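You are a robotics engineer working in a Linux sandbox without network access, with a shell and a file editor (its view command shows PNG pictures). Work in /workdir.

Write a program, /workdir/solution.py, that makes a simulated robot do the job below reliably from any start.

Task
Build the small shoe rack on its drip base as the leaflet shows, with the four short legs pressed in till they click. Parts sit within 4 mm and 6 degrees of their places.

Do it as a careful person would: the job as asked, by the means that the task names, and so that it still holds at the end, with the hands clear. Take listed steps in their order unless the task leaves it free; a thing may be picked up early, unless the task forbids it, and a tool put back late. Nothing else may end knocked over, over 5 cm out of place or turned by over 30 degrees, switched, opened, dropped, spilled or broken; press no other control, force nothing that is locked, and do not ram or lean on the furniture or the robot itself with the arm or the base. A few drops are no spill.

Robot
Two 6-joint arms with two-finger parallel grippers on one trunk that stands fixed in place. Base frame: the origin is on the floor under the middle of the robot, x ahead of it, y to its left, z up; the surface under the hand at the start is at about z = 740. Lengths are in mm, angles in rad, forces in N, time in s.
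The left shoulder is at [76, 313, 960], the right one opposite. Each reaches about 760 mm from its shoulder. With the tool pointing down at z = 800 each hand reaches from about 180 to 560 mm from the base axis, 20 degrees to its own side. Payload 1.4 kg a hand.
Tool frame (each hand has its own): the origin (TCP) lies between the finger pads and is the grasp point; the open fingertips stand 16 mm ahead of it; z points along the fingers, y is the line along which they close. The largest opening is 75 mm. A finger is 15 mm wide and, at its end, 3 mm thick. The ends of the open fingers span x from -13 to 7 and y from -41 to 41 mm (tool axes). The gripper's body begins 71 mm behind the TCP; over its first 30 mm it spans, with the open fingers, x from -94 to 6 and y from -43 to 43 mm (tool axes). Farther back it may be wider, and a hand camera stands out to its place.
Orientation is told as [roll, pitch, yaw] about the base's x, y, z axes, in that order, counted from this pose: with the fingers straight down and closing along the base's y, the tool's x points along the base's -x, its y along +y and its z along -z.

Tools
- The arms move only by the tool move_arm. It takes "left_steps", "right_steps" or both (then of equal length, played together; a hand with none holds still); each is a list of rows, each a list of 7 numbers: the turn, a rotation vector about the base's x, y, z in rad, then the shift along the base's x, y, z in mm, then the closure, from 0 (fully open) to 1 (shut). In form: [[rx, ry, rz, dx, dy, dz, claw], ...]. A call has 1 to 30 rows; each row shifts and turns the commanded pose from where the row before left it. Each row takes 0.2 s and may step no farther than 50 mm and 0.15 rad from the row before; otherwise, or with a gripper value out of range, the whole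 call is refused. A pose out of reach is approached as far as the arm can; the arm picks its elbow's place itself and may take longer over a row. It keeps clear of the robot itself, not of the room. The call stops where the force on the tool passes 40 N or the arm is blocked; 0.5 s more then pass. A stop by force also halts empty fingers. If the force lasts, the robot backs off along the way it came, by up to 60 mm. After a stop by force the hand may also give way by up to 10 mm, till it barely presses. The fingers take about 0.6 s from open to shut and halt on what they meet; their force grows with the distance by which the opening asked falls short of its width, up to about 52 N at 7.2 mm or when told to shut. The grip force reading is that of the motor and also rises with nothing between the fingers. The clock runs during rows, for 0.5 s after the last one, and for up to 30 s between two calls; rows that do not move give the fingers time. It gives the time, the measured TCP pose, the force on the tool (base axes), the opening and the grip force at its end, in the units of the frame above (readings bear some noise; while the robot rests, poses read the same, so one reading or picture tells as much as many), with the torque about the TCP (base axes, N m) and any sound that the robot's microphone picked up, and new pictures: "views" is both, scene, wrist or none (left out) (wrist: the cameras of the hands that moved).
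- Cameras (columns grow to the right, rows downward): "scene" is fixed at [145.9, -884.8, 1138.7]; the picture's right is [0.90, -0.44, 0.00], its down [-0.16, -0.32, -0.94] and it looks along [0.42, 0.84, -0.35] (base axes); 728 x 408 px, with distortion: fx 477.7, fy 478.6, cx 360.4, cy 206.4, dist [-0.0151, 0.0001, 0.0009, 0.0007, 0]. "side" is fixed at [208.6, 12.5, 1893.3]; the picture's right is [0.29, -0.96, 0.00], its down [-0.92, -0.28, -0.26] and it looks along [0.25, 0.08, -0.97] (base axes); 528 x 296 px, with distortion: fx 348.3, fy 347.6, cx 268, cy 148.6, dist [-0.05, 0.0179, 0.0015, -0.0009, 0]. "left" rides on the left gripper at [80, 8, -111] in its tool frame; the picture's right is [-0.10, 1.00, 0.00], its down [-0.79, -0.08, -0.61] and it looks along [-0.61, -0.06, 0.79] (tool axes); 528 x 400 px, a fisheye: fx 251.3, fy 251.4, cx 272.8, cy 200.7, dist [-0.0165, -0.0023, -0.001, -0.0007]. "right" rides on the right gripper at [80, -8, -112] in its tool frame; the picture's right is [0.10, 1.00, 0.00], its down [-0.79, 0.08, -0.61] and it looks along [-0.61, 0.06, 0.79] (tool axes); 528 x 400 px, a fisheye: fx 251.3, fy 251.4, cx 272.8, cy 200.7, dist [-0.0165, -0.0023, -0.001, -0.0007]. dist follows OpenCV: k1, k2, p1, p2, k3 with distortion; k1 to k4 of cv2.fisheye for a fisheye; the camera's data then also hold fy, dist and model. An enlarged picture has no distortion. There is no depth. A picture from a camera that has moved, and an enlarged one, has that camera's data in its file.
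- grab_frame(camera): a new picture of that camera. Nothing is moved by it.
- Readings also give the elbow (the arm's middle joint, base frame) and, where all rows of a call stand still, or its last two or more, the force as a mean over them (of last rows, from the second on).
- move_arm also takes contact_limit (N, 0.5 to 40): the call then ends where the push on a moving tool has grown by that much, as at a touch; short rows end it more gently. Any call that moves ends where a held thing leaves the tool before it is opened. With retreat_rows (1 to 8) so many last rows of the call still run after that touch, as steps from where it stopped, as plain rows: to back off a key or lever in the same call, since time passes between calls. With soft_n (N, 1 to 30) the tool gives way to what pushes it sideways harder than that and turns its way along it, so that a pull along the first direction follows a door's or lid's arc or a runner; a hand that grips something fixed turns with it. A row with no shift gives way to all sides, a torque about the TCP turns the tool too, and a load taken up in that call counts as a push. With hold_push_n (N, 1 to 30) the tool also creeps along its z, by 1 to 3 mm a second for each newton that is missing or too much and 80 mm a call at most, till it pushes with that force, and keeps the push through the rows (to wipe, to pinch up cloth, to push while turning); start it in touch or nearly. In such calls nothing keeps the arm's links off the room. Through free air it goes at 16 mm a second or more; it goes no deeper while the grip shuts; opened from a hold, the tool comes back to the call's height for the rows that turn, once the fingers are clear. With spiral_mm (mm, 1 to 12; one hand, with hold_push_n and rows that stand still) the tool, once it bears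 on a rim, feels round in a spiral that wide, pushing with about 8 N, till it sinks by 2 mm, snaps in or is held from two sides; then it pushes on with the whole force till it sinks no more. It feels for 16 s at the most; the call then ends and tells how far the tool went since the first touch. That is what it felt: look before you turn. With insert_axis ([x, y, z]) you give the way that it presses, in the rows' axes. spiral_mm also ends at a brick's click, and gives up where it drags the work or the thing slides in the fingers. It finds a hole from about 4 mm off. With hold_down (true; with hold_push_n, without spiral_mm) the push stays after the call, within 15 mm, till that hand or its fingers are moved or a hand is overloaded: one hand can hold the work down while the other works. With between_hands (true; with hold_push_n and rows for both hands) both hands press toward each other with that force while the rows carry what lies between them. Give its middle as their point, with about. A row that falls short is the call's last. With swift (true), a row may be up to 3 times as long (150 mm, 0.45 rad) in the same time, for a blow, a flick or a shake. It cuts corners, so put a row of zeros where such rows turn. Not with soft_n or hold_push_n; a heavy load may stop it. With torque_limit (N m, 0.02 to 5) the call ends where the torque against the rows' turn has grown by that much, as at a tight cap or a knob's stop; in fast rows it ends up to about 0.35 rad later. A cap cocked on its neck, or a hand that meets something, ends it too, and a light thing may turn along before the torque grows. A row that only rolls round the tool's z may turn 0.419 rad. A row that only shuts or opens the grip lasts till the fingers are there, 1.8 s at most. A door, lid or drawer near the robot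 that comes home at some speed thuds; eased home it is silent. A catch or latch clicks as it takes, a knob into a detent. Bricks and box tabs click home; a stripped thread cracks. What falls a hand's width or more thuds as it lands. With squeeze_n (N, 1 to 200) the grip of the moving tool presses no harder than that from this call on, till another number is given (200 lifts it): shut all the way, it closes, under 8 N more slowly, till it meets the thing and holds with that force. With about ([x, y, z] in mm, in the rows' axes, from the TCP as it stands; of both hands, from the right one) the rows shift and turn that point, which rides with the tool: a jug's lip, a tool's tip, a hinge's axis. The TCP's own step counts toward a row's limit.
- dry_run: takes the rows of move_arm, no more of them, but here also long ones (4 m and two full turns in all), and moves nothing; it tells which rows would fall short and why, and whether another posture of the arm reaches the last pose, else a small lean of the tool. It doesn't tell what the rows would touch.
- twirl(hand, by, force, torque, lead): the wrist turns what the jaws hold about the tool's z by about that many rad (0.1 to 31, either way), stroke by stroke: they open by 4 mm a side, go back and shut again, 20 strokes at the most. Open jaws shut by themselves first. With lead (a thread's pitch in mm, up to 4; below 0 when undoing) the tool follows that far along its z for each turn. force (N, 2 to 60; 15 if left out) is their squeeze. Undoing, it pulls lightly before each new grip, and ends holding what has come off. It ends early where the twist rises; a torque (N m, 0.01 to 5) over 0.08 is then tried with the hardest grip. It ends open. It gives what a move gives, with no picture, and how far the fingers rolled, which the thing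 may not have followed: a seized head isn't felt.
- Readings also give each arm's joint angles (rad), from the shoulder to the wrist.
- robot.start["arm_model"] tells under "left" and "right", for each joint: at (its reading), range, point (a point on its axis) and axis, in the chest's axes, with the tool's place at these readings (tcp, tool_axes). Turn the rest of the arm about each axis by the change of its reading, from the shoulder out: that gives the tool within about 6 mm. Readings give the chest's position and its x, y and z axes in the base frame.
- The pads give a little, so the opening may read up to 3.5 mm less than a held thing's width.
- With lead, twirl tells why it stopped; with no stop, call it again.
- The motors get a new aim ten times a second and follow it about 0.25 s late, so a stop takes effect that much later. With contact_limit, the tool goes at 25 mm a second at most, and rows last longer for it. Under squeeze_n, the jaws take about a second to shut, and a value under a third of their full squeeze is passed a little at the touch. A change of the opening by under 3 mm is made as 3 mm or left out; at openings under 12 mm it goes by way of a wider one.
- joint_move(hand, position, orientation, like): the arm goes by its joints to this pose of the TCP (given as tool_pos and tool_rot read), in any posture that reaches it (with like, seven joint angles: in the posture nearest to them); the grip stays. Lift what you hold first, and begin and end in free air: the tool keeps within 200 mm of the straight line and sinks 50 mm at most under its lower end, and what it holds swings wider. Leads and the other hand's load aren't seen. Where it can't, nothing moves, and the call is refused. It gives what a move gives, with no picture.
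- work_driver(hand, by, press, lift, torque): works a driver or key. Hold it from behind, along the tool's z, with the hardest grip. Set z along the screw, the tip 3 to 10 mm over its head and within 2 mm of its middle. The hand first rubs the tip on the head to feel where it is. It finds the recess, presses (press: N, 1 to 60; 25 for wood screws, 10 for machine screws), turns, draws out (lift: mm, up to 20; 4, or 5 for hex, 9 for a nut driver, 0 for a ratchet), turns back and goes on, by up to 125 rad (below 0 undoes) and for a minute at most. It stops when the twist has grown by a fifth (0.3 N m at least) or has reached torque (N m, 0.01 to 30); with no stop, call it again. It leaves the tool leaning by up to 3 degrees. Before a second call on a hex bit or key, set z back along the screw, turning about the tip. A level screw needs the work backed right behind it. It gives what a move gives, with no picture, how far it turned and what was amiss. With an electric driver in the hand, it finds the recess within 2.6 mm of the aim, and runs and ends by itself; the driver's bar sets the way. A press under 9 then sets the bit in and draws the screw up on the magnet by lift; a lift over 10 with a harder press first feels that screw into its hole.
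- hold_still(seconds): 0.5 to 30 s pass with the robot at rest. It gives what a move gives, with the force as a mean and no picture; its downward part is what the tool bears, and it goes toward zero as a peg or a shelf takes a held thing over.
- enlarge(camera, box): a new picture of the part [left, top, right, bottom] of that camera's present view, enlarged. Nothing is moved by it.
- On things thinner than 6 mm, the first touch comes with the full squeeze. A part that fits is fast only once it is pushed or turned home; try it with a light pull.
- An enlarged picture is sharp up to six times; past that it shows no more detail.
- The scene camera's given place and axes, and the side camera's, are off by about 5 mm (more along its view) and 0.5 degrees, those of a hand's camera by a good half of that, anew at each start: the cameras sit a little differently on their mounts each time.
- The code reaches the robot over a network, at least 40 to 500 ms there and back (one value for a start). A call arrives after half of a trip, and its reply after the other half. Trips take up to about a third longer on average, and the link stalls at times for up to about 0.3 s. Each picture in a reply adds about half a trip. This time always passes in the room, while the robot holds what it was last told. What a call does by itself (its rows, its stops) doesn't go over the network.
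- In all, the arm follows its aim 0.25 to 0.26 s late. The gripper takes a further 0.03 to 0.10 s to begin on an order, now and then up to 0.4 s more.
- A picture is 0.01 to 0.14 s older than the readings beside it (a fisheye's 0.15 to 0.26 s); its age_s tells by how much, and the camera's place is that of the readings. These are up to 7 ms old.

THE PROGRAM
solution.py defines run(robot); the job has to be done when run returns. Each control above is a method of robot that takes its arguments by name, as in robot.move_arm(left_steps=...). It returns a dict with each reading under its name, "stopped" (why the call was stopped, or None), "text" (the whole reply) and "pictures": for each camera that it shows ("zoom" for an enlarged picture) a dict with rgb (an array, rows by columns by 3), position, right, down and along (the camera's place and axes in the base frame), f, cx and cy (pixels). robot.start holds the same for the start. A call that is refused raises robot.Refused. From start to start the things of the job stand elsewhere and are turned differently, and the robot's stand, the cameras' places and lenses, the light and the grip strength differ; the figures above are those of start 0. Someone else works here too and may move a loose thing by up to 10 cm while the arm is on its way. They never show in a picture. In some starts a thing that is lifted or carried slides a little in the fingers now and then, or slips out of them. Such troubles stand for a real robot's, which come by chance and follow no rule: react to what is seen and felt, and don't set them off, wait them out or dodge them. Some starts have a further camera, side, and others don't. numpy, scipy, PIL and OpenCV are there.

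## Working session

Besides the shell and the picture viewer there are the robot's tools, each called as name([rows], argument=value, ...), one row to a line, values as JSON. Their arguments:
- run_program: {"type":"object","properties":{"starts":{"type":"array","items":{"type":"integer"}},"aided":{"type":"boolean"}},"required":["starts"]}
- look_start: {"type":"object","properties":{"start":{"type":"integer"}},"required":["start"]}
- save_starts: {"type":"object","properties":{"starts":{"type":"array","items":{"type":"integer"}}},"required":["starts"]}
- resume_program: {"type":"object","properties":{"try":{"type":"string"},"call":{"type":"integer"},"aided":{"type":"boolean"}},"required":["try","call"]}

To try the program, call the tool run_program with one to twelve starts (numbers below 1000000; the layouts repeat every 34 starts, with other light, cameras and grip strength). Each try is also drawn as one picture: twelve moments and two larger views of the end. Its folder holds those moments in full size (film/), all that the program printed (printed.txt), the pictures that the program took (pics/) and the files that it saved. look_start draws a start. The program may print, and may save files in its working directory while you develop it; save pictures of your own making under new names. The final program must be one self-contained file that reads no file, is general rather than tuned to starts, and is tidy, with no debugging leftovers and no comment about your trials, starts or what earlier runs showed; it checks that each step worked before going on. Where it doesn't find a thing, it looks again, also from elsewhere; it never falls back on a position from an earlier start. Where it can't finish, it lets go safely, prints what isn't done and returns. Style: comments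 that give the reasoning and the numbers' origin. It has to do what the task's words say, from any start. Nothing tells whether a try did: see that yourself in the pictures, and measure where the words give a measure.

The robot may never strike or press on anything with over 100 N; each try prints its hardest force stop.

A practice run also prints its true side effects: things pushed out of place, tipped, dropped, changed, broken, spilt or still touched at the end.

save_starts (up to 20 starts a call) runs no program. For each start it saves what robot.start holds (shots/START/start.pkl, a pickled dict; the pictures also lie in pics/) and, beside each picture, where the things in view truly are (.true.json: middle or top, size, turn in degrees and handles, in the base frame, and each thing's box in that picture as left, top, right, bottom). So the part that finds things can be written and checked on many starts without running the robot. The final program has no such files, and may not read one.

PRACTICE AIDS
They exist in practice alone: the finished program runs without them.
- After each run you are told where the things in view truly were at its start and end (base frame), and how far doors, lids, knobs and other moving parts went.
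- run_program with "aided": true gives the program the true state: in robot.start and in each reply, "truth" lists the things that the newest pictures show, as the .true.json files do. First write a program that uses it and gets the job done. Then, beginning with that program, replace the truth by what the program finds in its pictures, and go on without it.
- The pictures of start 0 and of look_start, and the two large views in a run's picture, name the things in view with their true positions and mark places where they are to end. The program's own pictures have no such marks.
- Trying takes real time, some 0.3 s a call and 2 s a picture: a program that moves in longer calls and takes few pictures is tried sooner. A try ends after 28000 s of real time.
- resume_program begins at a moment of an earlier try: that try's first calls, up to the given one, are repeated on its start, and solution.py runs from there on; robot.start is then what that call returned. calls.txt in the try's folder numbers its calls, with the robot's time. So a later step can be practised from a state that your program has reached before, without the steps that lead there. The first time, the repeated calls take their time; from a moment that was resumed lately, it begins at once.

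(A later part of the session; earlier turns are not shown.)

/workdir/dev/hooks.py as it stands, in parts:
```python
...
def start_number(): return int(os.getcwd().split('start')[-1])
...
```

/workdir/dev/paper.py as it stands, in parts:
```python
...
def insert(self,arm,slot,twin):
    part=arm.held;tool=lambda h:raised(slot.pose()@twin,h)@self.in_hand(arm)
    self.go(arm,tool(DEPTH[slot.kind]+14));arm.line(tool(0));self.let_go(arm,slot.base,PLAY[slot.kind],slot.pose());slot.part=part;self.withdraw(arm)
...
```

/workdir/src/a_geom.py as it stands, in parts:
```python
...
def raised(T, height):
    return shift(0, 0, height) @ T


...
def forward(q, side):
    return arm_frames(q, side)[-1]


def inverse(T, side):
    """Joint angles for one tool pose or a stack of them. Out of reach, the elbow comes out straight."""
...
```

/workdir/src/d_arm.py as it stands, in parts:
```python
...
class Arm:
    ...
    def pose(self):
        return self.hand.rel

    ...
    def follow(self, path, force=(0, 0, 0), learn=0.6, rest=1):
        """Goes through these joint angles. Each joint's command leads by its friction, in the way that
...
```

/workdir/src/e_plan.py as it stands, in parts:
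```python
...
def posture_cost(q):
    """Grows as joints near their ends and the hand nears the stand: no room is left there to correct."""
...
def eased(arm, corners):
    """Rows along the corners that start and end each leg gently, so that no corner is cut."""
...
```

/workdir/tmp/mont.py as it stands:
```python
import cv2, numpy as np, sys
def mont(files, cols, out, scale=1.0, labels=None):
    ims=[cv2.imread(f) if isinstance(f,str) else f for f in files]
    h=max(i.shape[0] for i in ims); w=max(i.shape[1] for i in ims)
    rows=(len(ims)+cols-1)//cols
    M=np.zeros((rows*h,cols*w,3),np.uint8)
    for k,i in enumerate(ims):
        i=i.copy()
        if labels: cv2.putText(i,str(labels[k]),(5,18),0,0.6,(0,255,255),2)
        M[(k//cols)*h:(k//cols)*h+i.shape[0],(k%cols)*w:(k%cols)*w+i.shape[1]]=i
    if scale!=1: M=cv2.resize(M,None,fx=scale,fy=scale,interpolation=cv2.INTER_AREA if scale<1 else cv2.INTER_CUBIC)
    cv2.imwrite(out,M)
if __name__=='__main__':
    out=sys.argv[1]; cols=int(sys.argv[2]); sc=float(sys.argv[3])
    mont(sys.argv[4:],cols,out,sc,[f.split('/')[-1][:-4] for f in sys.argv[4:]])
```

View /workdir/runs/016_start1/film.png

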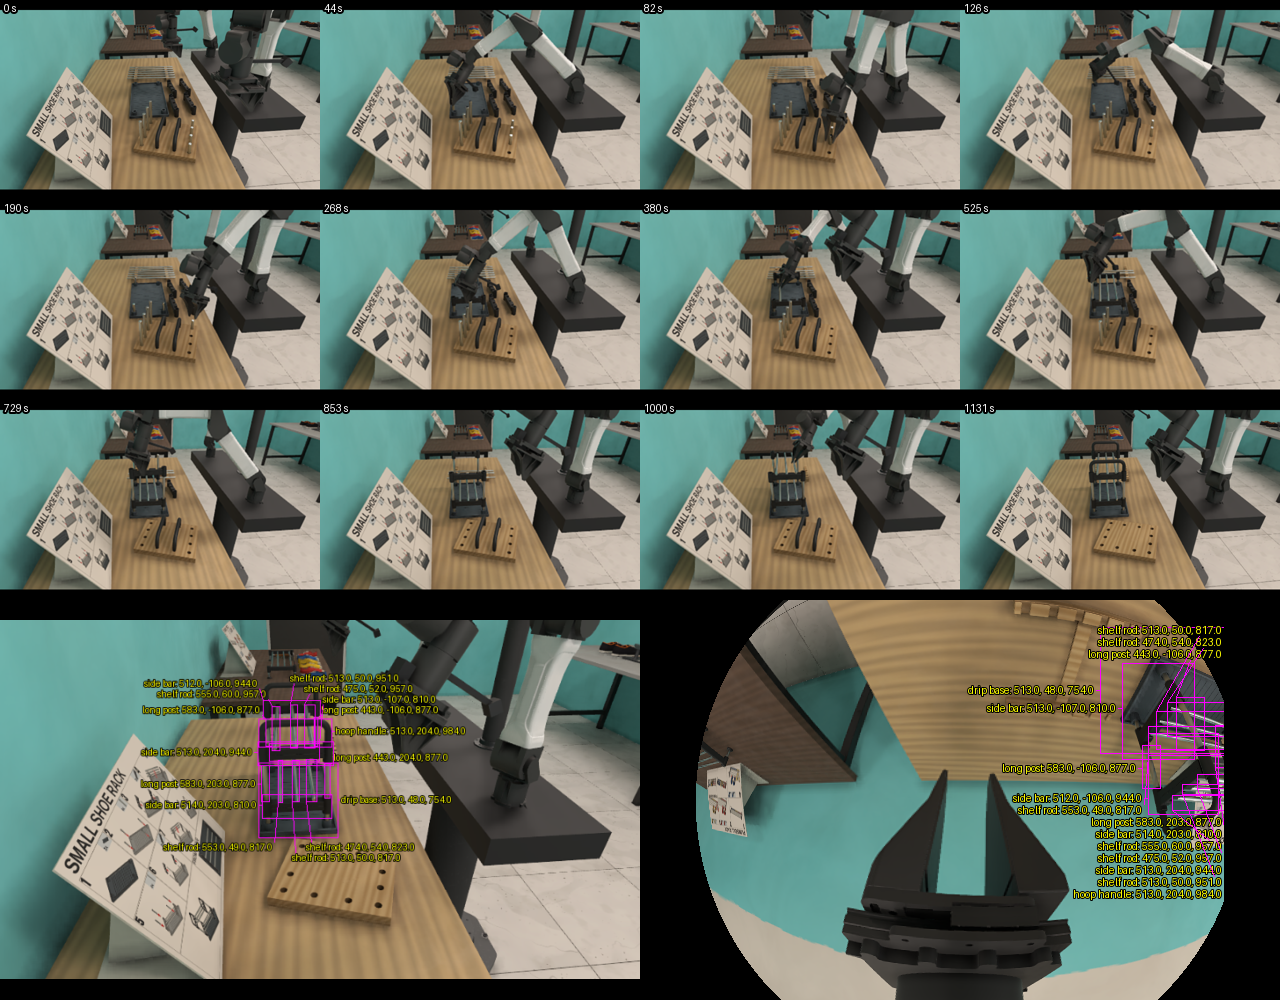

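```bash
cd /workdir; awk '/CHECKPOINT/{buf=""} {buf=buf"\n"$0} END{print buf}' runs/016_start4/printed.txt | cut -c1-210 | grep -v "^ *$" | head -48
```

```text
CHECKPOINT call 141 t 298.8 cpu 9
== bar cost 0.8 left [ 0.  0. 27.] z[ 0.    0.5  -0.87] 
    [142] go r [ 350. -430. 1040.] err [ 1.6 -1.3  7.8 -0.7 -1.8  0.3] q [-0.48 -0.2   1.79  0.93  0.14  0.31] t 303.0
    [143] open l 36 -> 35.6 [ 0.5  0.8  3.2  0.3 -0.5  0.1]
    [144] go l [ 300.2 -147.3  807. ] err [ 2.4  0.7  0.4 -0.1  0.   0.4] q [-1.04  0.73  1.55  0.29 -0.27 -0.31] t 310.2
  [145] look28 l d [ 1.4  1.3 -3.5 -0.1 -0.1  0.3] bar:0.81[-0.1 -0.6 0.  0.  0. -0.1] base:0.66[-0.2 -0.1 0.  0.  0.  0.1] 
    [146] line l [ 300.2 -146.7  767. ] err [ 0.4 -0.5  0.2 -0.1  0.1  0.2] F [0. 0. 0.] 
    [147] open l 0 -> 21.2 [-0.3 -0.5 -0.1 -0.1 -0.1 -0.4]
    [148] line l [ 300.4 -147.7  803.1] err [-0.9  3.1 -6.4  0.8  0.4 -0.3] F [ 1.  0. -2.] 
    [149] go l [497.1 137.6 849.4] err [-3.4  1.  -2.3  0.3  0.7  0.1] q [-0.39  0.51  1.73  0.38  0.16  0.42] t 322.6
  [150] look29 l d [-1.8 -0.9  2.7 -0.1  0.1 -0.3] leg:0.39[ 1.3 0.4 -3.3 0.3 0.  0.1] leg:-1.00[ 1.1 0.4 -0.  0. -0.  0.1] base:0.65[1.2 0.6 0. 0. 0. 0.1] held 0.66 [-0.1 -0.1  0.1 -0.   0.3 -0.3]
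    [151] line l [496.2 136.4 841.8] err [ 1.1  0.1  0.7  0.2 -0.   0. ] F [-1.  1. -1.] 
  [153] look30 l d [-0.1  0.2  1.3 -0.2  0.5  0. ] leg:0.30[ 0.3 0.4 3. -0.2 -0.1 0. ] leg:-1.00[ 0.3 0.4 -0.  0. -0.  0. ] base:0.65[0.3 0.4 0. 0. 0. 0. ] held 0.66 [ 0.2  0.  -0.1  0.   0.6 -0.2]
    [154] shake l [497.1 136.1 842.2] err [ 1.3 -0.6  0.1 -0.3 -0.4  0.1] F [ 0.  0. -0.] ()
    [155] shake l [497.1 136.1 842.2] err [-1.6 -0.9 -0.8 -0.   0.2 -0.2] F [-1.  0. -1.] ()
    [156] shake l [497.1 136.1 842.2] err [ 0.3  0.7 -0.8  0.1  0.2  0.1] F [-1.  1. -1.] ()
    [157] line l [497.1 136.1 826.2] err [ 1.1 -1.3  9.3 -0.  -0.3 -0.1] F [ 1. -0.  6.] 
    [158] shake l [497.1 136.1 832.5] err [ 1.2 -0.1  3.5 -0.2 -0.5 -0.2] F [-1. -1.  4.] ((0, 0, -3),)
    [159] shake l [497.1 136.1 833. ] err [ 0.8 -0.9  1.7 -0.1 -0.3 -0.3] F [1. 1. 4.] ((0, 0, -5),)
    [160] shake l [497.1 136.1 831.7] err [ 1.6  0.1  1.5 -0.  -0.6 -0. ] F [-1. -0.  8.] ((0, 0, -7),)
  [163] look31 l d [-0.4 -0.5 -0.6  0.1  0.3  0. ] leg:0.26[-0.4 0.5 0.  0.1 0.6 -0.1] leg:-1.00[-0.3 0.5 0. -0.  0. -0.1] base:0.63[-0.4 0.3 0.  0.  0. -0.1] held 0.67 [-0.   0.  -0.5 -0.1  1.5 -0.2]
    [164] line l [497.5 136.2 842.8] err [-0.1 -0.2  1.9  0.1 -0.3  0.1] F [ 2. -1. -2.] 
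  [166] look32 l d [0.  1.4 0.1 0.  0.1 0.1] leg:0.35[ 0.5 0.7 0.9 0.  0.4 -0.3] leg:-1.00[ 1.  0.7 -0. -0.  0. -0.3] base:0.63[ 0.7 0.  0.  0.  0. -0.3] held 0.63 [-0.   0.1 -0.7  0.1  1.4 -0.3]
    [167] shake l [498.3 135.2 842. ] err [-0.9  2.2 -1.2  0.1  0.2  0.1] F [-0. -1. -0.] ()
    [168] shake l [498.3 135.2 842. ] err [ 0.2 -0.5  0.2 -0.1  0.  -0.4] F [ 0. -1. -1.] ()
    [169] shake l [498.3 135.2 842. ] err [ 0.4 -0.   1.9 -0.  -0.3  0.3] F [ 0.  0. -0.] ()
    [170] line l [498.3 135.2 826. ] err [ 2.8 -2.1  8.1 -0.1 -0.5  0.1] F [ 1. -1.  6.] 
    [171] shake l [498.3 135.2 831.1] err [ 2.4 -1.5  3.2 -0.3 -0.5 -0.1] F [ 0. -0.  4.] ((0, 0, -3),)
    [172] shake l [498.3 135.2 831.3] err [ 2.7 -1.7  2.1 -0.3 -0.4 -0.3] F [-0.  0.  5.] ((0, 0, -5),)
    [173] shake l [498.3 135.2 830.4] err [ 2.6 -1.2  1.9 -0.4 -0.6 -0.3] F [-2.  1.  8.] ((0, 0, -7),)
  [176] look33 l d [-0.  -0.5  0.6 -0.   0.1  0.1] leg:0.32[-0.3 -0.2 -1.  0.2 0.1 0. ] leg:-1.00[-0.4 -0.2 0.  0. -0.  0. ] base:0.63[-0.4 -0.1 0.  0.  0.  0. ] held 0.65 [-0.1  0.1 -0.6 -0.1  2.4 -0.2]
    [177] line l [497.9 135.4 842.6] err [-0.3 -0.9 -1.5  0.1  0.3 -0. ] F [ 3. -0. -1.] 
  [179] look34 l d [ 0.1  0.6 -0.5 -0.   0.1  0. ] leg:0.30[ 0.5 -0.2 -0.9 0.2 0.6 0. ] leg:-1.00[ 0.4 -0.2 -0.  0. -0.  0. ] base:0.64[ 0.4 -0.2 0.  0.  0.  0. ] held 0.64 [-0.2  0.1 -0.6 -0.1  2.4 -0.2]
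    [180] shake l [497.6 134.6 841.1] err [ 0.  -0.6 -1.2 -0.1  0.1 -0.2] F [-2. -0. -1.] ()
    [181] shake l [497.6 134.6 841.1] err [ 1.6  1.   1.8  0.1 -0.2  0. ] F [ 1. -0. -0.] ()
    [182] shake l [497.6 134.6 841.1] err [-2.9  0.4  0.2  0.1  0.1  0.1] F [-1.  1. -0.] ()
    [183] line l [497.6 134.6 825.1] err [ 0.5  0.1  8.4 -0.  -0.1 -0.1] F [-3.  1.  5.] 
    [184] shake l [497.6 134.6 830.6] err [ 0.9  0.   2.7 -0.   0.1 -0.2] F [-3.  1.  4.] ((0, 0, -3),)
    [185] shake l [497.6 134.6 830.3] err [ 1.3 -1.4  2.3 -0.1 -0.1 -0.2] F [-4.  2.  4.] ((0, 0, -5),)
    [186] shake l [497.6 134.6 829.6] err [ 4.5 -1.4  2.6 -0.2 -0.5 -0.6] F [-1. -1.  8.] ((0, 0, -7),)
  [189] look35 l d [-0.1 -1.   0.7 -0.   0.1 -0.1] leg:0.35[-0.5 0.1 3.  0.2 1.2 0.1] leg:-1.00[-0.8 0.1 0.  0. -0.  0.1] base:0.64[-0.7 0.4 0.  0.  0.  0.1] held 0.68 [-0.2  0.1 -0.7 -0.3  3.8 -0.1]
    [190] line l [497.7 134.6 843.5] err [ 4.3 -1.   1.9 -0.1 -0.3 -0. ] F [ 2. -1. -0.] 
    [191] shake l [497.7 134.6 843.5] err [-0.3  0.6 -1.3 -0.   0.1 -0. ] F [-0.  1. -1.] ()
  [193] look36 l d [-0.3  0.2 -0.1  0.   0.1  0. ] leg:0.31[-0.1 0.7 -0. -0.1 -0.1 -0.2] leg:-1.00[ 0.3 0.7 0. -0.  0. -0.2] base:0.65[ 0.1 0.3 0.  0.  0. -0.2] held 0.64 [-0.3  0.1 -0.7 -0.3  3.4 -0.1]
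    [194] shake l [498.3 134.6 842.4] err [ 0.7 -0.8  1.3 -0.1 -0.2  0. ] F [ 0. -1. -2.] ()
    [195] shake l [498.3 134.6 842.4] err [-1.5  0.7 -0.9  0.1  0.1 -0.2] F [-1.  0. -0.] ()
    [196] shake l [498.3 134.6 842.4] err [ 0.9 -0.6  1.  -0.1 -0.2  0.2] F [-1.  1. -0.] ()
    [197] line l [498.3 134.6 826.4] err [ 1.5 -0.4  7.4 -0.  -0.  -0. ] F [-0. -1.  7.] 
```

```bash
cd /workdir; r=runs/016_start4/ov; python3 tmp/mont.py tmp/a.png 3 0.8 $r/028_0.jpg $r/030_0.jpg $r/030_1.jpg $r/031_1.jpg $r/026_0.jpg $r/025_1.jpg
```

```text
(no output)
```

View /workdir/tmp/a.png

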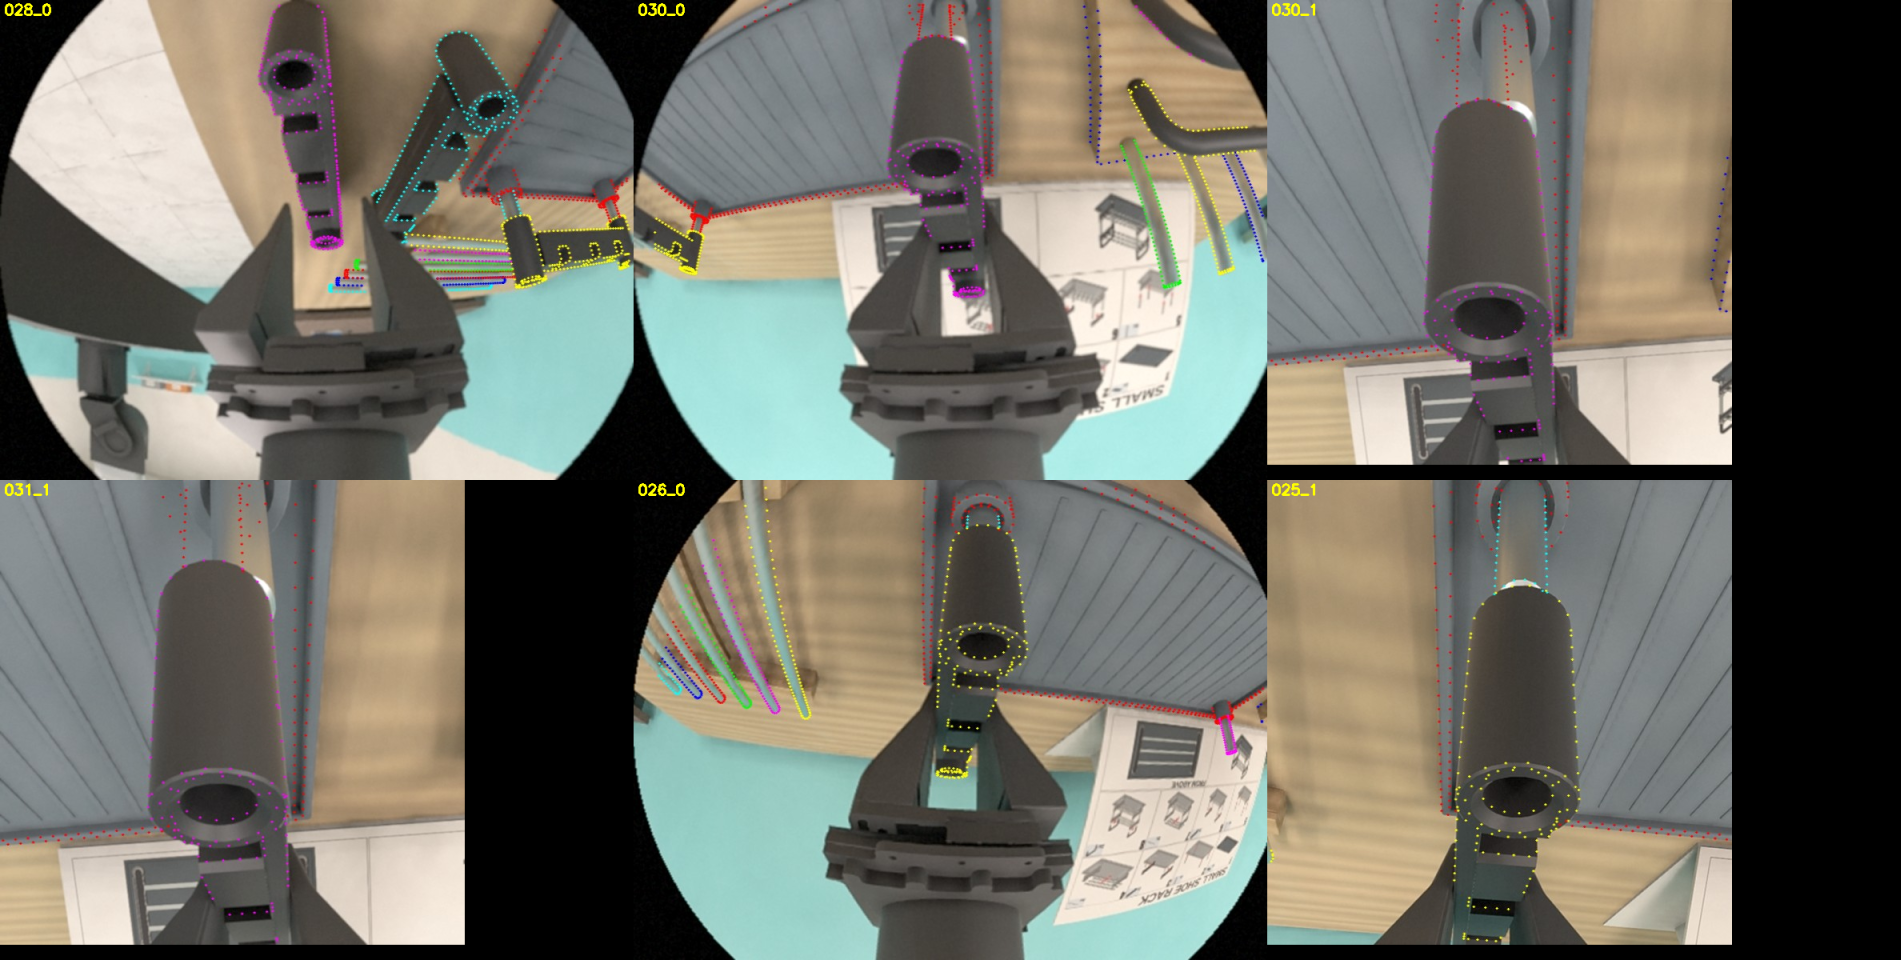

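```bash
cd /workdir; last(){ awk '/CHECKPOINT/{buf=""} {buf=buf"\n"$0} END{print buf}' $1/printed.txt | cut -c1-230 | grep -v "^ *$"; }; last runs/016_start5 | grep -v shake | head -14; last runs/016_start7 | head -32;  awk '/CHECKPOINT call 412/{p=1} /CHECKPOINT call 439/{p=0} p' runs/016_start1/printed.txt | cut -c1-220
```

```text
CHECKPOINT call 348 t 706.0 cpu 23
== bar cost 1.2 right [ 0.  0. 27.] z[ 0.   -0.5  -0.87] 
    [349] go l [ 350.  430. 1040.] err [-1.4 -0.6  2.9  0.2 -0.5  0.1] q [ 0.46 -0.19  1.78  0.96 -0.13 -0.29] t 711.0
    [350] open r 36 -> 35.4 [-2.9 -0.1 -0.4  0.   0.3 -0.1]
    [351] go r [ 367.4 -185.8  807. ] err [-0.9  3.  -1.2  0.1  0.2 -0.3] q [ 0.5   0.55  1.86  0.96 -0.53 -1.83] t 717.7
  [352] look71 r d [ 3.5  0.9  0.4  0.1 -0.3 -0.1] bar:0.84[-0.1 0.9 0.  0.  0.  0.1] base:0.69[ 0.5 1.1 0.  0.  0. -0. ] 
    [353] line r [ 367.1 -185.   767. ] err [ 0.2  0.8 -1.4  0.2  0.1 -0.1] F [-1. -1.  1.] 
    [354] open r 0 -> 21.3 [-0.3 -0.4 -0.8  0.  -0.1  0.3]
    [355] line r [ 366.9 -184.6  800.9] err [-0.6 -0.8 -0.5 -0.1  0.2  0.3] F [-0.  0. -2.] 
    [356] go r [ 528.4 -225.9  982.5] err [-1.3 -1.4 -1.3  0.1  0.2 -0.1] q [ 0.18  0.53  1.18  0.97 -0.1  -0.03] t 731.4
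  [357] look72 r d [-0.7 -0.5  1.3 -0.3 -1.3  0.6] post:0.65[ 0.1 -0.8 -2.1 -0.6 -1.6 0.2] post:-1.00[ 0.9 -0.9 0. -0.  0.  0.2] base:0.69[-0.6 0.4 0.  0.  0.  0.2] held 0.71 [-2.1 -0.1 -0.9  0.  -0.5 -0.1]
    [358] line r [ 527.6 -227.3  975.7] err [-0.2 -1.2  0.4 -0.1 -0.2 -0.1] F [-2.  0. -1.] 
  [360] look73 r d [-1.3 -1.4  0.9  0.1 -0.6  0.1] post:0.66[ 0.9 -0.4 0.5 -1. -1. -0.2] post:-1.00[ 1. -0.4 0.  0. -0. -0.2] base:0.72[-1.2 0.9 0.  0.  0. -0.2] held 0.69 [-2.2  0.  -1.1  0.1 -0.6 -0.1]
    [361] line r [ 526.9 -227.6  975.7] err [-0.7 -0.  -0.7 -0.1 -0.   0.3] F [-1. -1. -1.] 
CHECKPOINT call 32 t 69.9 cpu 2
== leg cost 5.6 left [ 0.  0. 42.] z[ 0.5   0.   -0.87] HANDOVER [ 330.    0. 1060.] z[ 0.5  -0.87 -0.  ] [ 0.  0. 51.] z[ 0.87  0.   -0.5 ]
    [33] go l [413.2 314.  799.9] err [ 2.1  1.5  3.1  0.2 -0.6  0.2] q [ 0.05  0.28  2.33 -0.01 -0.05 -0.12] t 78.0
  [34] look8 l d [-0.4  0.6  0.9 -0.  -0.1  0.2] leg:0.81[0.6 0.4 0. 0.3 0. 0.1] base:0.84[-0.1 0.2 0.  0.  0. -0. ] 
    [35] line l [443.3 311.  788. ] err [ 1.9 -0.   1.7  0.3 -0.5  0.1] F [-1.  1.  0.] 
    [36] shake l [443.3 311.  788. ] err [-0.7 -0.3  0.4 -0.1 -0.1 -0.2] F [-1. -0.  1.] ()
    [37] open l 0 -> 10.4 [0.1 0.5 0.1 0.  0.  0.1]
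    [38] line l [442.6 311.1 822.5] err [ 0.6  0.7  0.9 -0.  -0.2 -0. ] F [ 0. -2. -3.] 
    [39] go l [ 330.    0. 1060.] err [ 0.  -0.2  0.3  0.1  0.3 -0.1] q [-0.84 -0.32  2.62 -0.75 -0.19 -0.75] t 94.3
  [40] look9 l d [ 0.9 -0.2 -2.  -0.5 -0.6 -0.1] base:-1.00[0. 0. 0. 0. 0. 0.] held 0.87 [-0.9 -0.1 -0.2  0.1  0.6 -0.1]
    [41] open r 26 -> 26.0 [-1.8 -0.7 -0.8 -0.1  0.1  0.1]
    [42] go r [ 360.4  -61.1 1063. ] err [ 0.6 -1.3 -2.8 -0.8  0.9 -0.5] q [ 0.22  0.35  1.61  1.04  1.17 -0.86] t 102.2
  [43] look10 r d [ 1.1 -5.1  4.7  0.   0.6  1.1] grip:-1.00[ 0.1 -0.  0.2 0. -0.1 -0. ] base:0.70[-0.3 0.1 0.  0.  0.  0. ] 
    [44] line r [ 354.7  -19.5 1047. ] err [ 0.7 -0.7  0.9  0.4 -0.4  0.5] F [ 3. -1. -0.] 
    [45] open r 0 -> 10.4 [-0.3  0.5 -0.3 -0.1  0.4 -0.4]
    [46] open l 26 -> 25.5 [-1.3  0.2  4.4 -0.4 -0.4 -0. ]
    [47] line l [ 307.2   39.  1061.9] err [-0.1 -0.4  4.5 -0.6 -0.9  0.2] F [ 0. -2.  1.] 
    [49] go l [ 350.  430. 1040.] err [-0.  -0.1 -2.9 -0.7  0.5  0.1] q [ 0.46 -0.12  1.75  1.   -0.12 -0.22] t 120.7
    [50] go r [ 679.  -132.9  833.2] err [-1.   1.1 -0.4  0.1  0.2 -0.1] q [ 0.24  0.96  1.33 -0.17  0.14  0.13] t 126.9
  [51] look11 r d [-2.7  2.7  0.9 -0.1  0.9  0.7] base:0.79[0.6 0.1 0. 0. 0. 0.1] held 0.79 [ 0.3  0.   1.1 -0.  -0.4  0. ]
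    [52] line r [ 678.8 -132.4  827.9] err [ 0.3  0.9  0.3 -0.1 -0.1  0.1] F [-3. -0.  1.] 
  [54] look12 r d [ 0.1  0.2  0.6 -0.1  0.6  0. ] base:0.76[0.3 0.2 0. 0. 0. 0. ] held 0.86 [ 0.2  0.2  0.8 -0.  -0.8  0. ]
    [55] shake r [ 679.  -132.3  826.6] err [-2.2  1.3 -4.5  0.1  0.3  0.2] F [-4. -1.  0.] ()
    [56] shake r [ 679.  -132.3  826.6] err [ 0.6 -0.1 -0.3 -0.1  0.1 -0. ] F [ 1.  0. -0.] ()
    [57] line r [ 679.  -132.3  810.6] err [ 1.6  1.   9.1  0.3 -0.8  0.1] F [-2. -1.  2.] 
    [58] shake r [ 679.  -132.3  816.7] err [ 1.1  0.3  1.6  0.4 -0.7  0.1] F [-1. -0.  3.] ((0, 0, -3),)
    [59] shake r [ 679.  -132.3  815.3] err [-0.2  0.9  1.4  0.7 -0.7 -0.1] F [-4. -2.  5.] ((0, 0, -5),)
    [60] shake r [ 679.  -132.3  813.7] err [-1.1  1.2  1.2  0.8 -0.6  0.2] F [-5. -2.  8.] ((0, 0, -7),)
  [63] look13 r d [ 0.  -0.7 -1.1 -0.1  0.2 -0.1] base:0.75[ 0.2 -0.1 0.  0.  0.  0. ] held 0.79 [-0.1  0.3  1.1  0.  -1.  -0. ]
    [64] line r [ 678.9 -132.2  827.4] err [-0.1 -0.1 -1.2  0.1 -0.4 -0.2] F [0. 0. 0.] 
  [66] look14 r d [-0.2 -1.7  0.   0.   0.2 -0.1] base:0.77[ 0.5 0.4 0.  0.  0. -0. ] held 0.87 [-0.4  0.3  1.4  0.  -0.9 -0.1]
    [67] shake r [ 678.1 -131.9  826.4] err [-0.3 -1.2 -0.2 -0.   0.3 -0.2] F [-1. -0. -0.] ()
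CHECKPOINT call 412 t 846.3 cpu 30
== rod cost 1.1 right [ -0. -22.   3.] z[ 0.    0.5  -0.87] 
    [413] go l [ 350.  430. 1040.] err [-2.3 -0.3  5.6 -0.7  1.2 -0.4] q [ 0.44 -0.1   1.69  1.08 -0.12 -0.3 ] t 852.7
    [414] go r [ 439.  -181.   800.2] err [-1.4 -1.5 -0.6  0.1  0.3 -0.1] q [ 0.34  0.4   2.15  0.06 -0.17 -0.36] t 856.4
  [415] look84 r d [ 2.9 -1.1  0.9  0.1 -0.1 -0.1] rod:0.71[0.6 0. 0. 0. 0. 0. ] base:0.85[ 0.3 -0.9 0.  0.  0. -0.4] 
    [416] line r [ 459.  -181.4  765.6] err [-0.5  0.5 -0.8 -0.1  0.  -0.1] F [-1. -0.  2.] 
    [417] open r 0 -> 9.0 [ 0.5 -1.3 -0.1  0.4  0.1  0.1]
    [418] line r [ 459.  -182.2  790.7] err [-2.4 -1.7 -2.8 -0.1  0.2  0.1] F [-1. -0. -2.] 
    [420] go r [553.4  26.8 978.9] err [-0.  -0.6  1.  -0.1  0.3 -0.4] q [0.61 0.69 1.04 0.66 0.17 1.02] t 871.7
  [421] look85 r d [ 1.2 -0.9 -0.4  0.2 -0.  -0. ] bar:0.82[-1.5 -1. -0.9 -0.1 -0.  0.4] bar:-1.00[ 1.1 0.  0. -0. -0.  0.5] base:0.75[-1.1 -1.4 0.  0.  0.  0.5] held 0.87 [-0.1 -0.1 -0.1  0.1  0.2  0.2]
    [422] line r [552.5  28.5 973.1] err [-0.2 -0.9 -3.2 -0.4  0.3  0.1] F [2. 2. 0.] 
    [423] shake r [552.5  28.5 973.1] err [-0.5 -0.2 -2.6 -0.3  0.3  0.2] F [ 0. -0. -0.] ()
  [425] look86 r d [ 0.3  0.9 -2.3  0.2  0.4  0.1] bar:0.81[ 0.  0.8 -0.5 -0.2 0.2 -0.1] bar:-1.00[ 0.3 0.4 -0.  0. -0.2 0. ] base:0.67[ 0.2 -0.4 0.  0.  0.  0. ] held 0.81 [-0.1 -0.  -0.1  0.1  0.1  0.2]
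    [426] shake r [552.7  28.5 971.8] err [ 1.4  0.7 -2.4 -0.  -0.   0. ] F [ 0.  1. -1.] ()
    [427] shake r [552.7  28.5 971.8] err [-0.7 -0.2  2.   0.1 -0.  -0.1] F [ 0.  1. -0.] ()
    [428] shake r [552.7  28.5 971.8] err [-2.   0.4  1.6 -0.  -0.   0.2] F [ 1.  1. -0.] ()
    [429] line r [552.7  28.5 955.8] err [ 3.   0.1  5.3  0.6 -0.6 -0.3] F [-0.  0.  1.] 
    [430] shake r [552.7  28.5 958. ] err [ 2.3  4.7 -2.   1.6  0.1 -0.2] F [-1. -0.  1.] ((0, 0, -3),)
    [431] shake r [552.7  28.5 953. ] err [ 5.1  5.2  1.9  1.9 -1.  -0. ] F [3. 1. 4.] ((0, 0, -5),)
    [432] shake r [552.7  28.5 952.8] err [ 6.8  7.1  0.9  1.9 -1.7  0. ] F [-1.  0.  5.] ((0, 0, -7),)
  [435] look87 r d [-1.   0.9  1.5  0.1 -0.1  0.3] bar:0.90[-0.5 -0.1 1.3 0.  0. -0.1] bar:-1.00[ 0.3 0.3 0.  0.  0. -0.1] base:0.76[-0.3 -0.  0.  0.  0. -0.1] held 0.84 [ 0.1 -0.1  0.1  0.1  0.3  0.1]
  LET GO part at [ -8.86  45.41 216.29] place [ -0.01  38.55 215.48]
    [437] open r 24 -> 24.0 [ 2.4  0.7  1.7  0.4 -0.6 -0.1]
    [438] line r [516.3 -13.9 979.1] err [ 1.6  1.3  3.1  0.6 -0.6 -0.3] F [3. 2. 1.] 
  [439] look88 r d [-1.   1.1 -0.4 -0.1  0.  -0. ] rod:0.66[-0.9 0.1 6.3 -0.3 -0. -0.3] bar:0.66[ 0.2 0.1 -0.8 0.1 0.2 0.1] bar:0.83[ 0.1 -2.1 -0.1 -0.  0.9 0. ] base:0.70[0.1 0.2 0. 0. 0. 0.1] 
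PLACED rod [ 0.12  0.31 10.95 -0.31  0.   -0.71] [  0.06  39.3  221.82]
```

```bash
cd /workdir; r=runs/016_start1/ov; r5=runs/016_start5/ov; r7=runs/016_start7/ov; python3 tmp/mont.py tmp/a.png 4 0.62 $r/084_0.jpg $r/086_0.jpg $r/086_1.jpg $r/087_0.jpg $r5/073_0.jpg $r5/073_1.jpg $r5/074_1.jpg $r7/010_0.jpg $r7/012_0.jpg $r7/012_1.jpg $r7/013_1.jpg $r7/015_1.jpg; tail -32 runs/016_start7/printed.txt | cut -c1-200 | head -12
```

```text
    ~~~~~~~~~^^
  File "/workdir/src/g_job.py", line 320, in build
    self.fill(slot)
    ~~~~~~~~~^^^^^^
  File "/workdir/dev/hooks.py", line 19, in <lambda>
    f=getattr(cls,name);setattr(cls,name,lambda self,*a,**k:g(f,self,*a,**k))
                                                            ~^^^^^^^^^^^^^^^
  File "/workdir/dev/hooks.py", line 72, in _
    checkpoint(self);f(self,*a,**k)
                     ~^^^^^^^^^^^^^
  File "/workdir/src/g_job.py", line 255, in fill
    self.insert(arm, slot, inv(slot.pose()) @ place[0])[ WARN:0@0.024] global loadsave.cpp:275 findDecoder imread_('runs/016_start7/ov/015_1.jpg'): can't open/read file: check file path/integrity
Traceback (most recent call last):
  File "/workdir/tmp/mont.py", line 15, in <module>
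    mont(sys.argv[4:],cols,out,sc,[f.split('/')[-1][:-4] for f in sys.argv[4:]])
    ~~~~^^^^^^^^^^^^^^^^^^^^^^^^^^^^^^^^^^^^^^^^^^^^^^^^^^^^^^^^^^^^^^^^^^^^^^^^
  File "/workdir/tmp/mont.py", line 4, in mont
    h=max(i.shape[0] for i in ims); w=max(i.shape[1] for i in ims)
  File "/workdir/tmp/mont.py", line 4, in <genexpr>
    h=max(i.shape[0] for i in ims); w=max(i.shape[1] for i in ims)
          ^^^^^^^
AttributeError: 'NoneType' object has no attribute 'shape'
```

View /workdir/tmp/a.png

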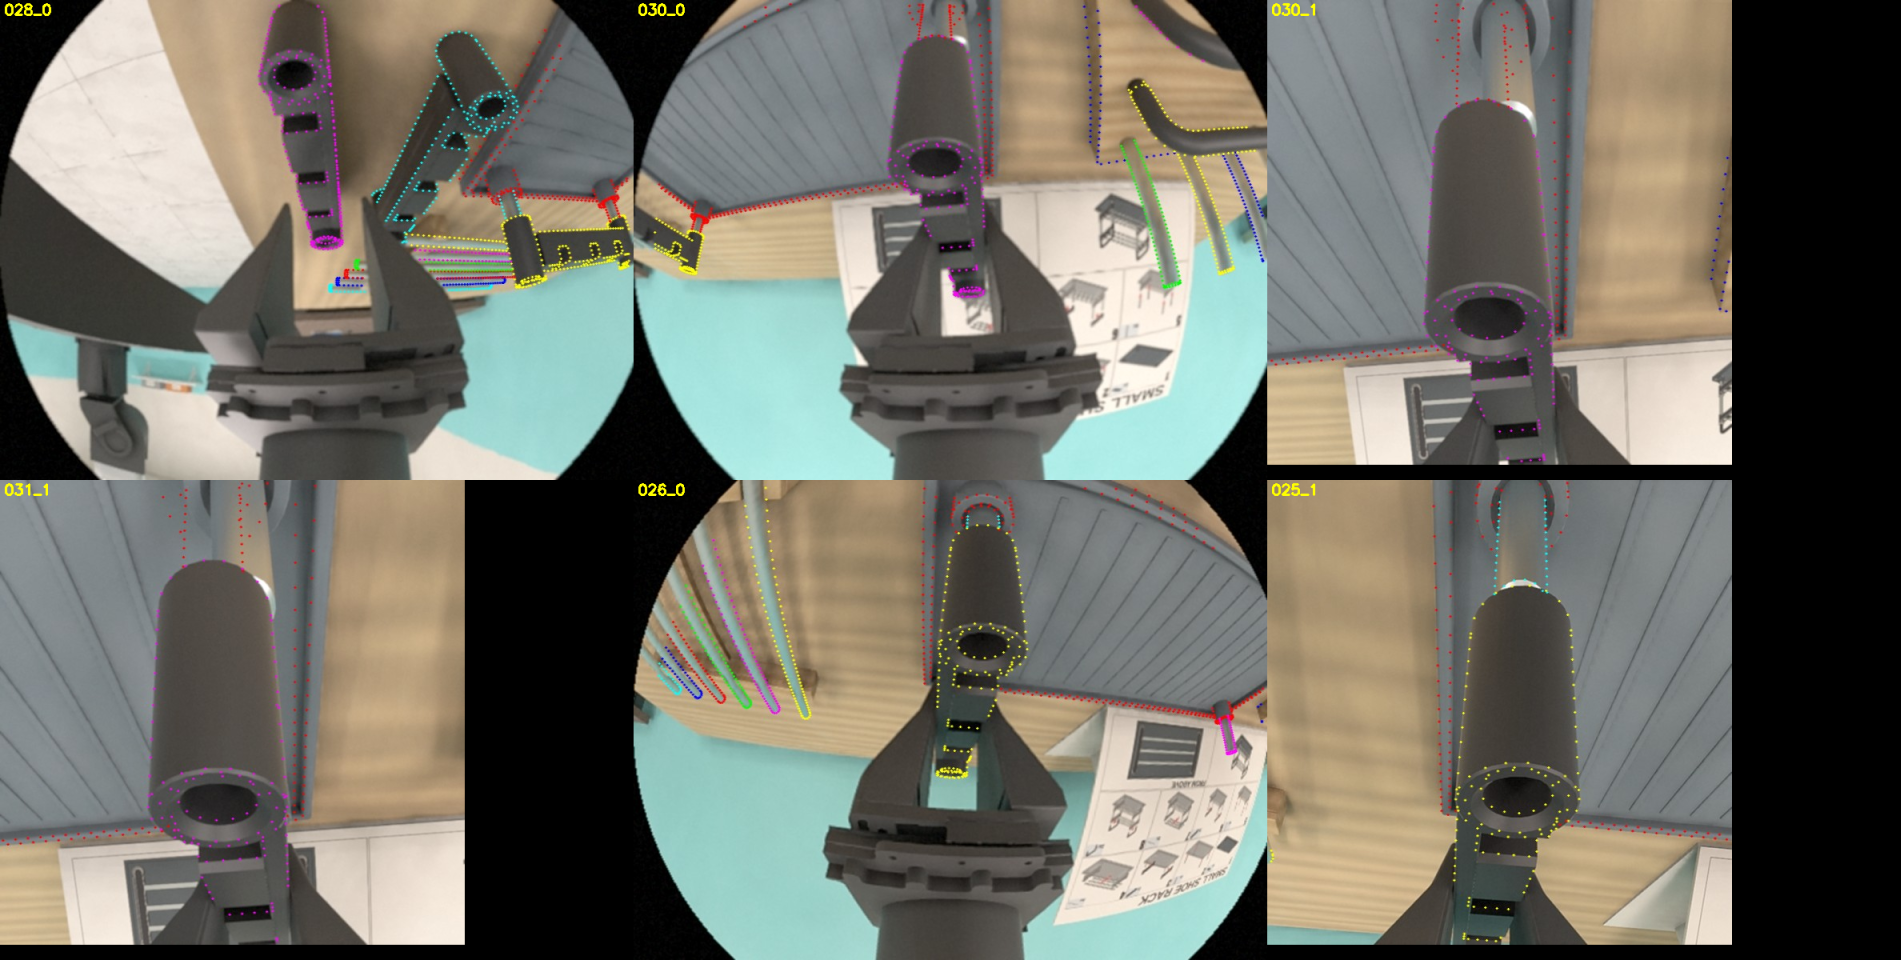

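```bash
cd /workdir; r=runs/016_start1/ov; r5=runs/016_start5/ov; r7=runs/016_start7/ov; python3 tmp/mont.py tmp/a.png 4 0.6 $r/084_0.jpg $r/086_0.jpg $r/086_1.jpg $r/087_0.jpg $r5/073_0.jpg $r5/073_1.jpg $r5/074_1.jpg $r7/010_0.jpg $r7/012_0.jpg $r7/012_1.jpg $r7/013_1.jpg $r7/014_1.jpg; grep -A9 "\[67\]" runs/016_start7/printed.txt | cut -c1-200
```

```text
    [67] shake r [ 678.1 -131.9  826.4] err [-0.3 -1.2 -0.2 -0.   0.3 -0.2] F [-1. -0. -0.] ()
    [68] shake r [ 678.1 -131.9  826.4] err [ 1.4 -0.5  2.6  0.2 -0.4  0.2] F [ 2. -1.  0.] ()
    [69] shake r [ 678.1 -131.9  826.4] err [ 1.1 -1.3  1.2 -0.1  0.  -0.2] F [-3. -1.  1.] ()
    [70] line r [ 678.1 -131.9  810.4] err [ 0.3  3.1  7.   0.3 -0.4  0.5] F [-0. -1.  2.] 
    [71] shake r [ 678.1 -131.9  814.4] err [-0.   1.4  2.2  0.3 -0.4  0.2] F [-1. -1.  3.] ((0, 0, -3),)
    [72] shake r [ 678.1 -131.9  813.6] err [-0.4  1.6  1.2  0.3 -0.5  0.1] F [-4. -2.  7.] ((0, 0, -5),)
   [73] !! heard: snap
    [73] shake r [ 678.1 -131.9  811.7] err [ -1.9   1.  -13.8   0.4  -0.3  -0.2] F [-0. -0.  3.] ((0, 0, -7),)
    [74] line r [ 676.2 -130.9  797.9] err [-0.3  0.4 -1.7  0.2 -0.8 -0.1] F [-4. -1. 10.] (0, 0, -10)
    [75] line r [ 675.9 -130.5  796.3] err [-0.4  0.3 -1.9  0.6 -1.2 -0.1] F [-6. -3. 14.] (0, 0, -14)
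```

View /workdir/tmp/a.png

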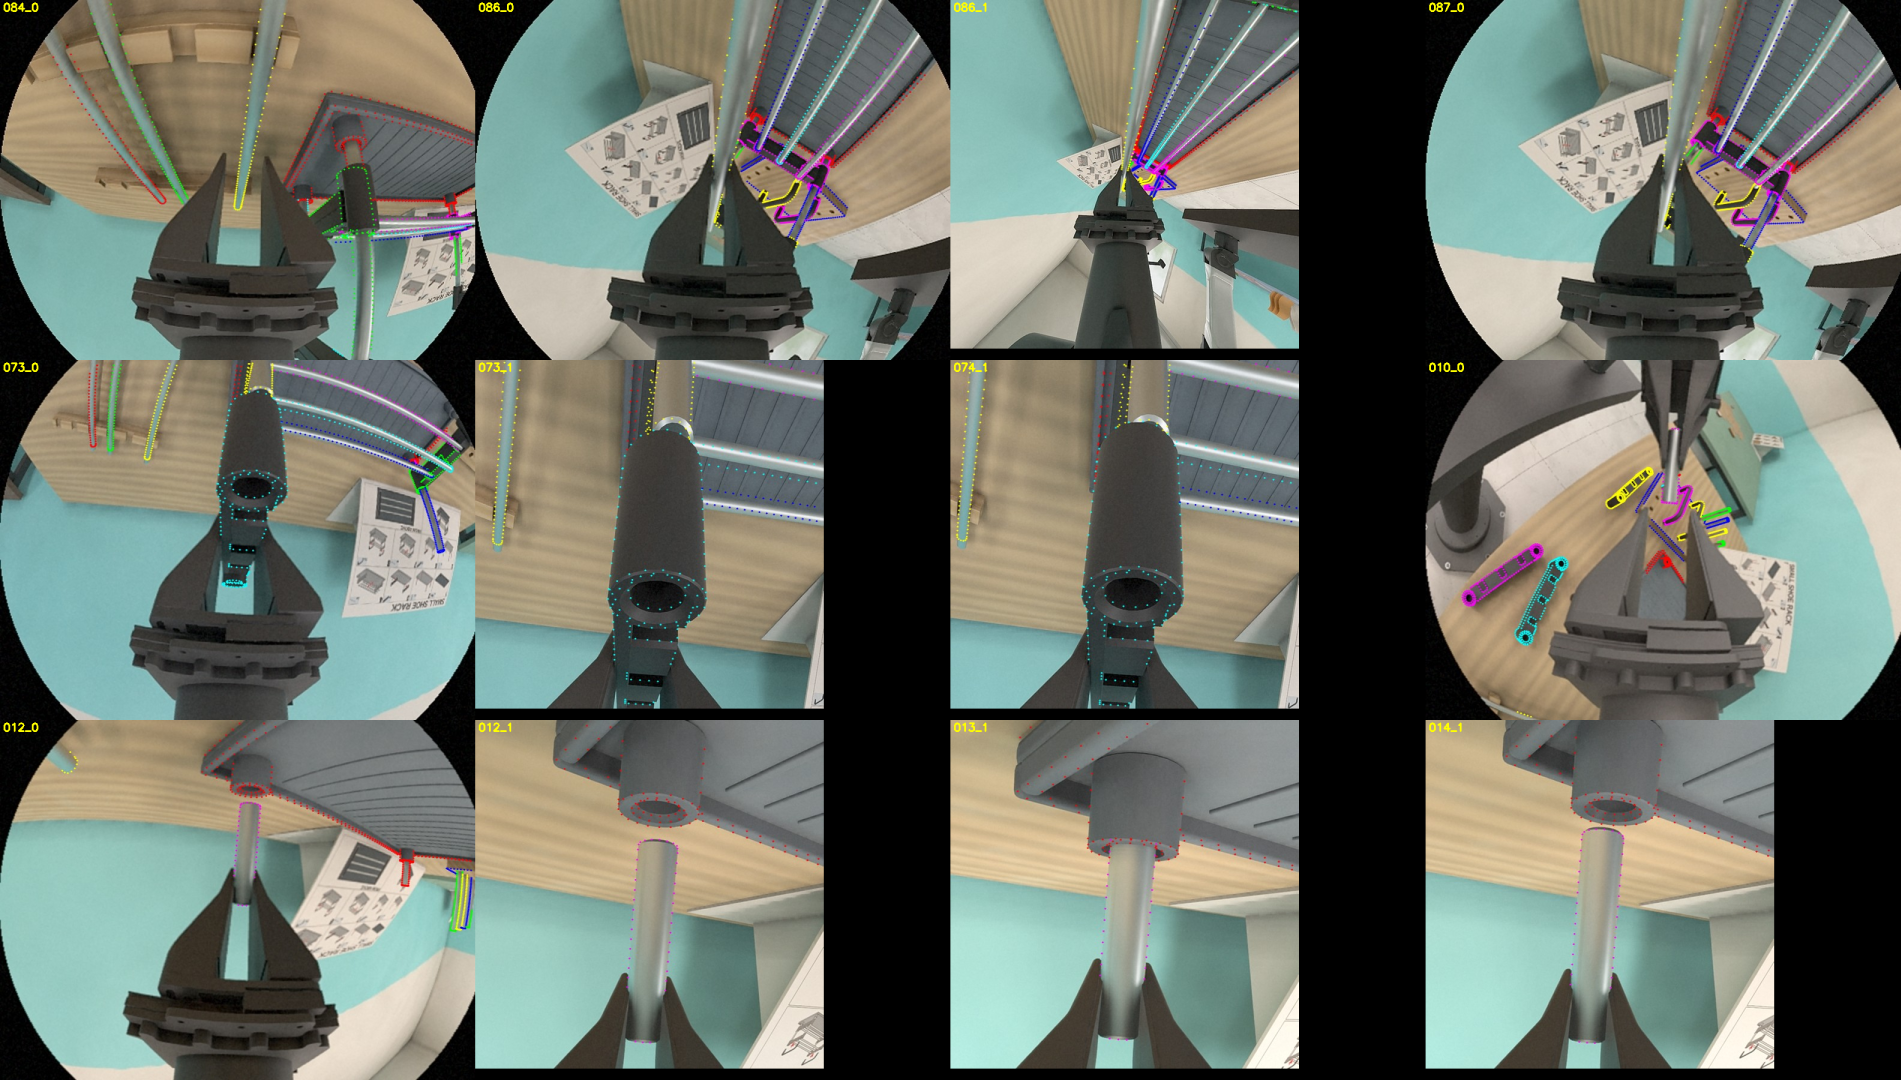

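```bash
cd /workdir && cp solution.py dev/stub_job.py && cat > solution.py <<'EOF'
import sys;sys.path.insert(0,'/workdir/dev')
from hooks import *
def run(robot):
  try:
    log=[];rng=np.random.default_rng(start_number())
    arm=Arm(robot,'left');F=Arm.FRICTION
    def send(a): arm.send(a);return arm.q.copy()
    for trial in range(14):
        while True:
            T=pose(aim(rng.uniform(-.6,.2),rng.uniform(.4,1)),[rng.uniform(400,680),rng.uniform(100,300),rng.uniform(930,980)])
            if posture_cost(inverse(T,'left'))<1.2: break
        Q=lambda h:inverse(raised(T,h),'left')
        # monotone creep: per joint, record the response to small steps
        s=np.where(Q(0)>Q(10),1,-1);d=np.array([3,4,4,6,8,8])/1000
        start=Q(12)-s*d*3
        arm.follow(eased(arm,[arm.q,start]),rest=2)
        c=Q(12)-s*d+arm.bias+s*F;rec=[]
        q=send([c-s*d,c,c]);rec.append((c.copy(),q,Q(12)-s*d))
        for h,share in ((9,.4),(6,0),(3,0),(0,0),(-4,0)):
            want=Q(h)-s*d*share
            step=s*np.maximum(s*(want-q),0);c=c+step
            q=send([c-step/2,c,c]);rec.append((c.copy(),q,want))
        print(trial,' | '.join(str(((q-w)*s*1000).round(1)) for c,q,w in rec[:5]).replace('  ',' '),way(T,forward(rec[4][1],'left'))[:3].round(1))
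        log.append((T,s,rec))
    pickle.dump(log,open('log.pkl','wb'))
  except Exception: traceback.print_exc(file=sys.stdout)
  print(' '*2600)
EOF
```

```text
(no output)
```

run_program(starts=[7], aided=true)

```text
start 7: the program ran to its end; ended at 161 s after 98 calls; force stops 0; side effects: none; picture: runs/017_start7/film.png
truly, at the start (base frame, mm): drip base middle [626.0, 29.0, 754.0], turned 84.0 degrees; long post middle [607.0, 430.0, 811.0], turned -81.0 degrees; long post middle [614.0, 384.0, 811.0], turned -81.0 degrees; long post middle [621.0, 338.0, 811.0], turned -81.0 degrees; long post middle [628.0, 292.0, 811.0], turned -81.0 degrees; side bar middle [459.0, 35.0, 762.0], turned -9.0 degrees; side bar middle [317.0, -106.0, 762.0], turned 168.0 degrees; shelf rod middle [530.0, -274.0, 763.0], turned 12.0 degrees; shelf rod middle [538.0, -311.0, 763.0], turned 12.0 degrees; shelf rod middle [546.0, -348.0, 763.0], turned 12.0 degrees; side bar middle [371.0, 253.0, 762.0], turned -180.0 degrees; side bar middle [392.0, -88.0, 762.0], turned 12.0 degrees; shelf rod middle [554.0, -386.0, 763.0], turned 12.0 degrees; shelf rod middle [561.0, -423.0, 763.0], turned 12.0 degrees; shelf rod middle [569.0, -460.0, 763.0], turned 12.0 degrees; hoop handle middle [494.0, 342.0, 784.0], turned 9.0 degrees
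truly, at the end (base frame, mm): drip base middle [626.0, 29.0, 754.0], turned 84.0 degrees; long post middle [607.0, 430.0, 811.0], turned -81.0 degrees; long post middle [614.0, 384.0, 811.0], turned -81.0 degrees; long post middle [621.0, 338.0, 811.0], turned -81.0 degrees; long post middle [628.0, 292.0, 811.0], turned -81.0 degrees; side bar middle [459.0, 35.0, 762.0], turned -9.0 degrees; side bar middle [317.0, -106.0, 762.0], turned 168.0 degrees; shelf rod middle [530.0, -274.0, 763.0], turned 12.0 degrees; shelf rod middle [538.0, -311.0, 763.0], turned 12.0 degrees; shelf rod middle [546.0, -348.0, 763.0], turned 12.0 degrees; side bar middle [371.0, 253.0, 762.0], turned -180.0 degrees; side bar middle [392.0, -88.0, 762.0], turned 12.0 degrees; shelf rod middle [554.0, -386.0, 763.0], turned 12.0 degrees; shelf rod middle [561.0, -423.0, 763.0], turned 12.0 degrees; shelf rod middle [569.0, -460.0, 763.0], turned 12.0 degrees; hoop handle middle [494.0, 342.0, 784.0], turned 9.0 degrees
```

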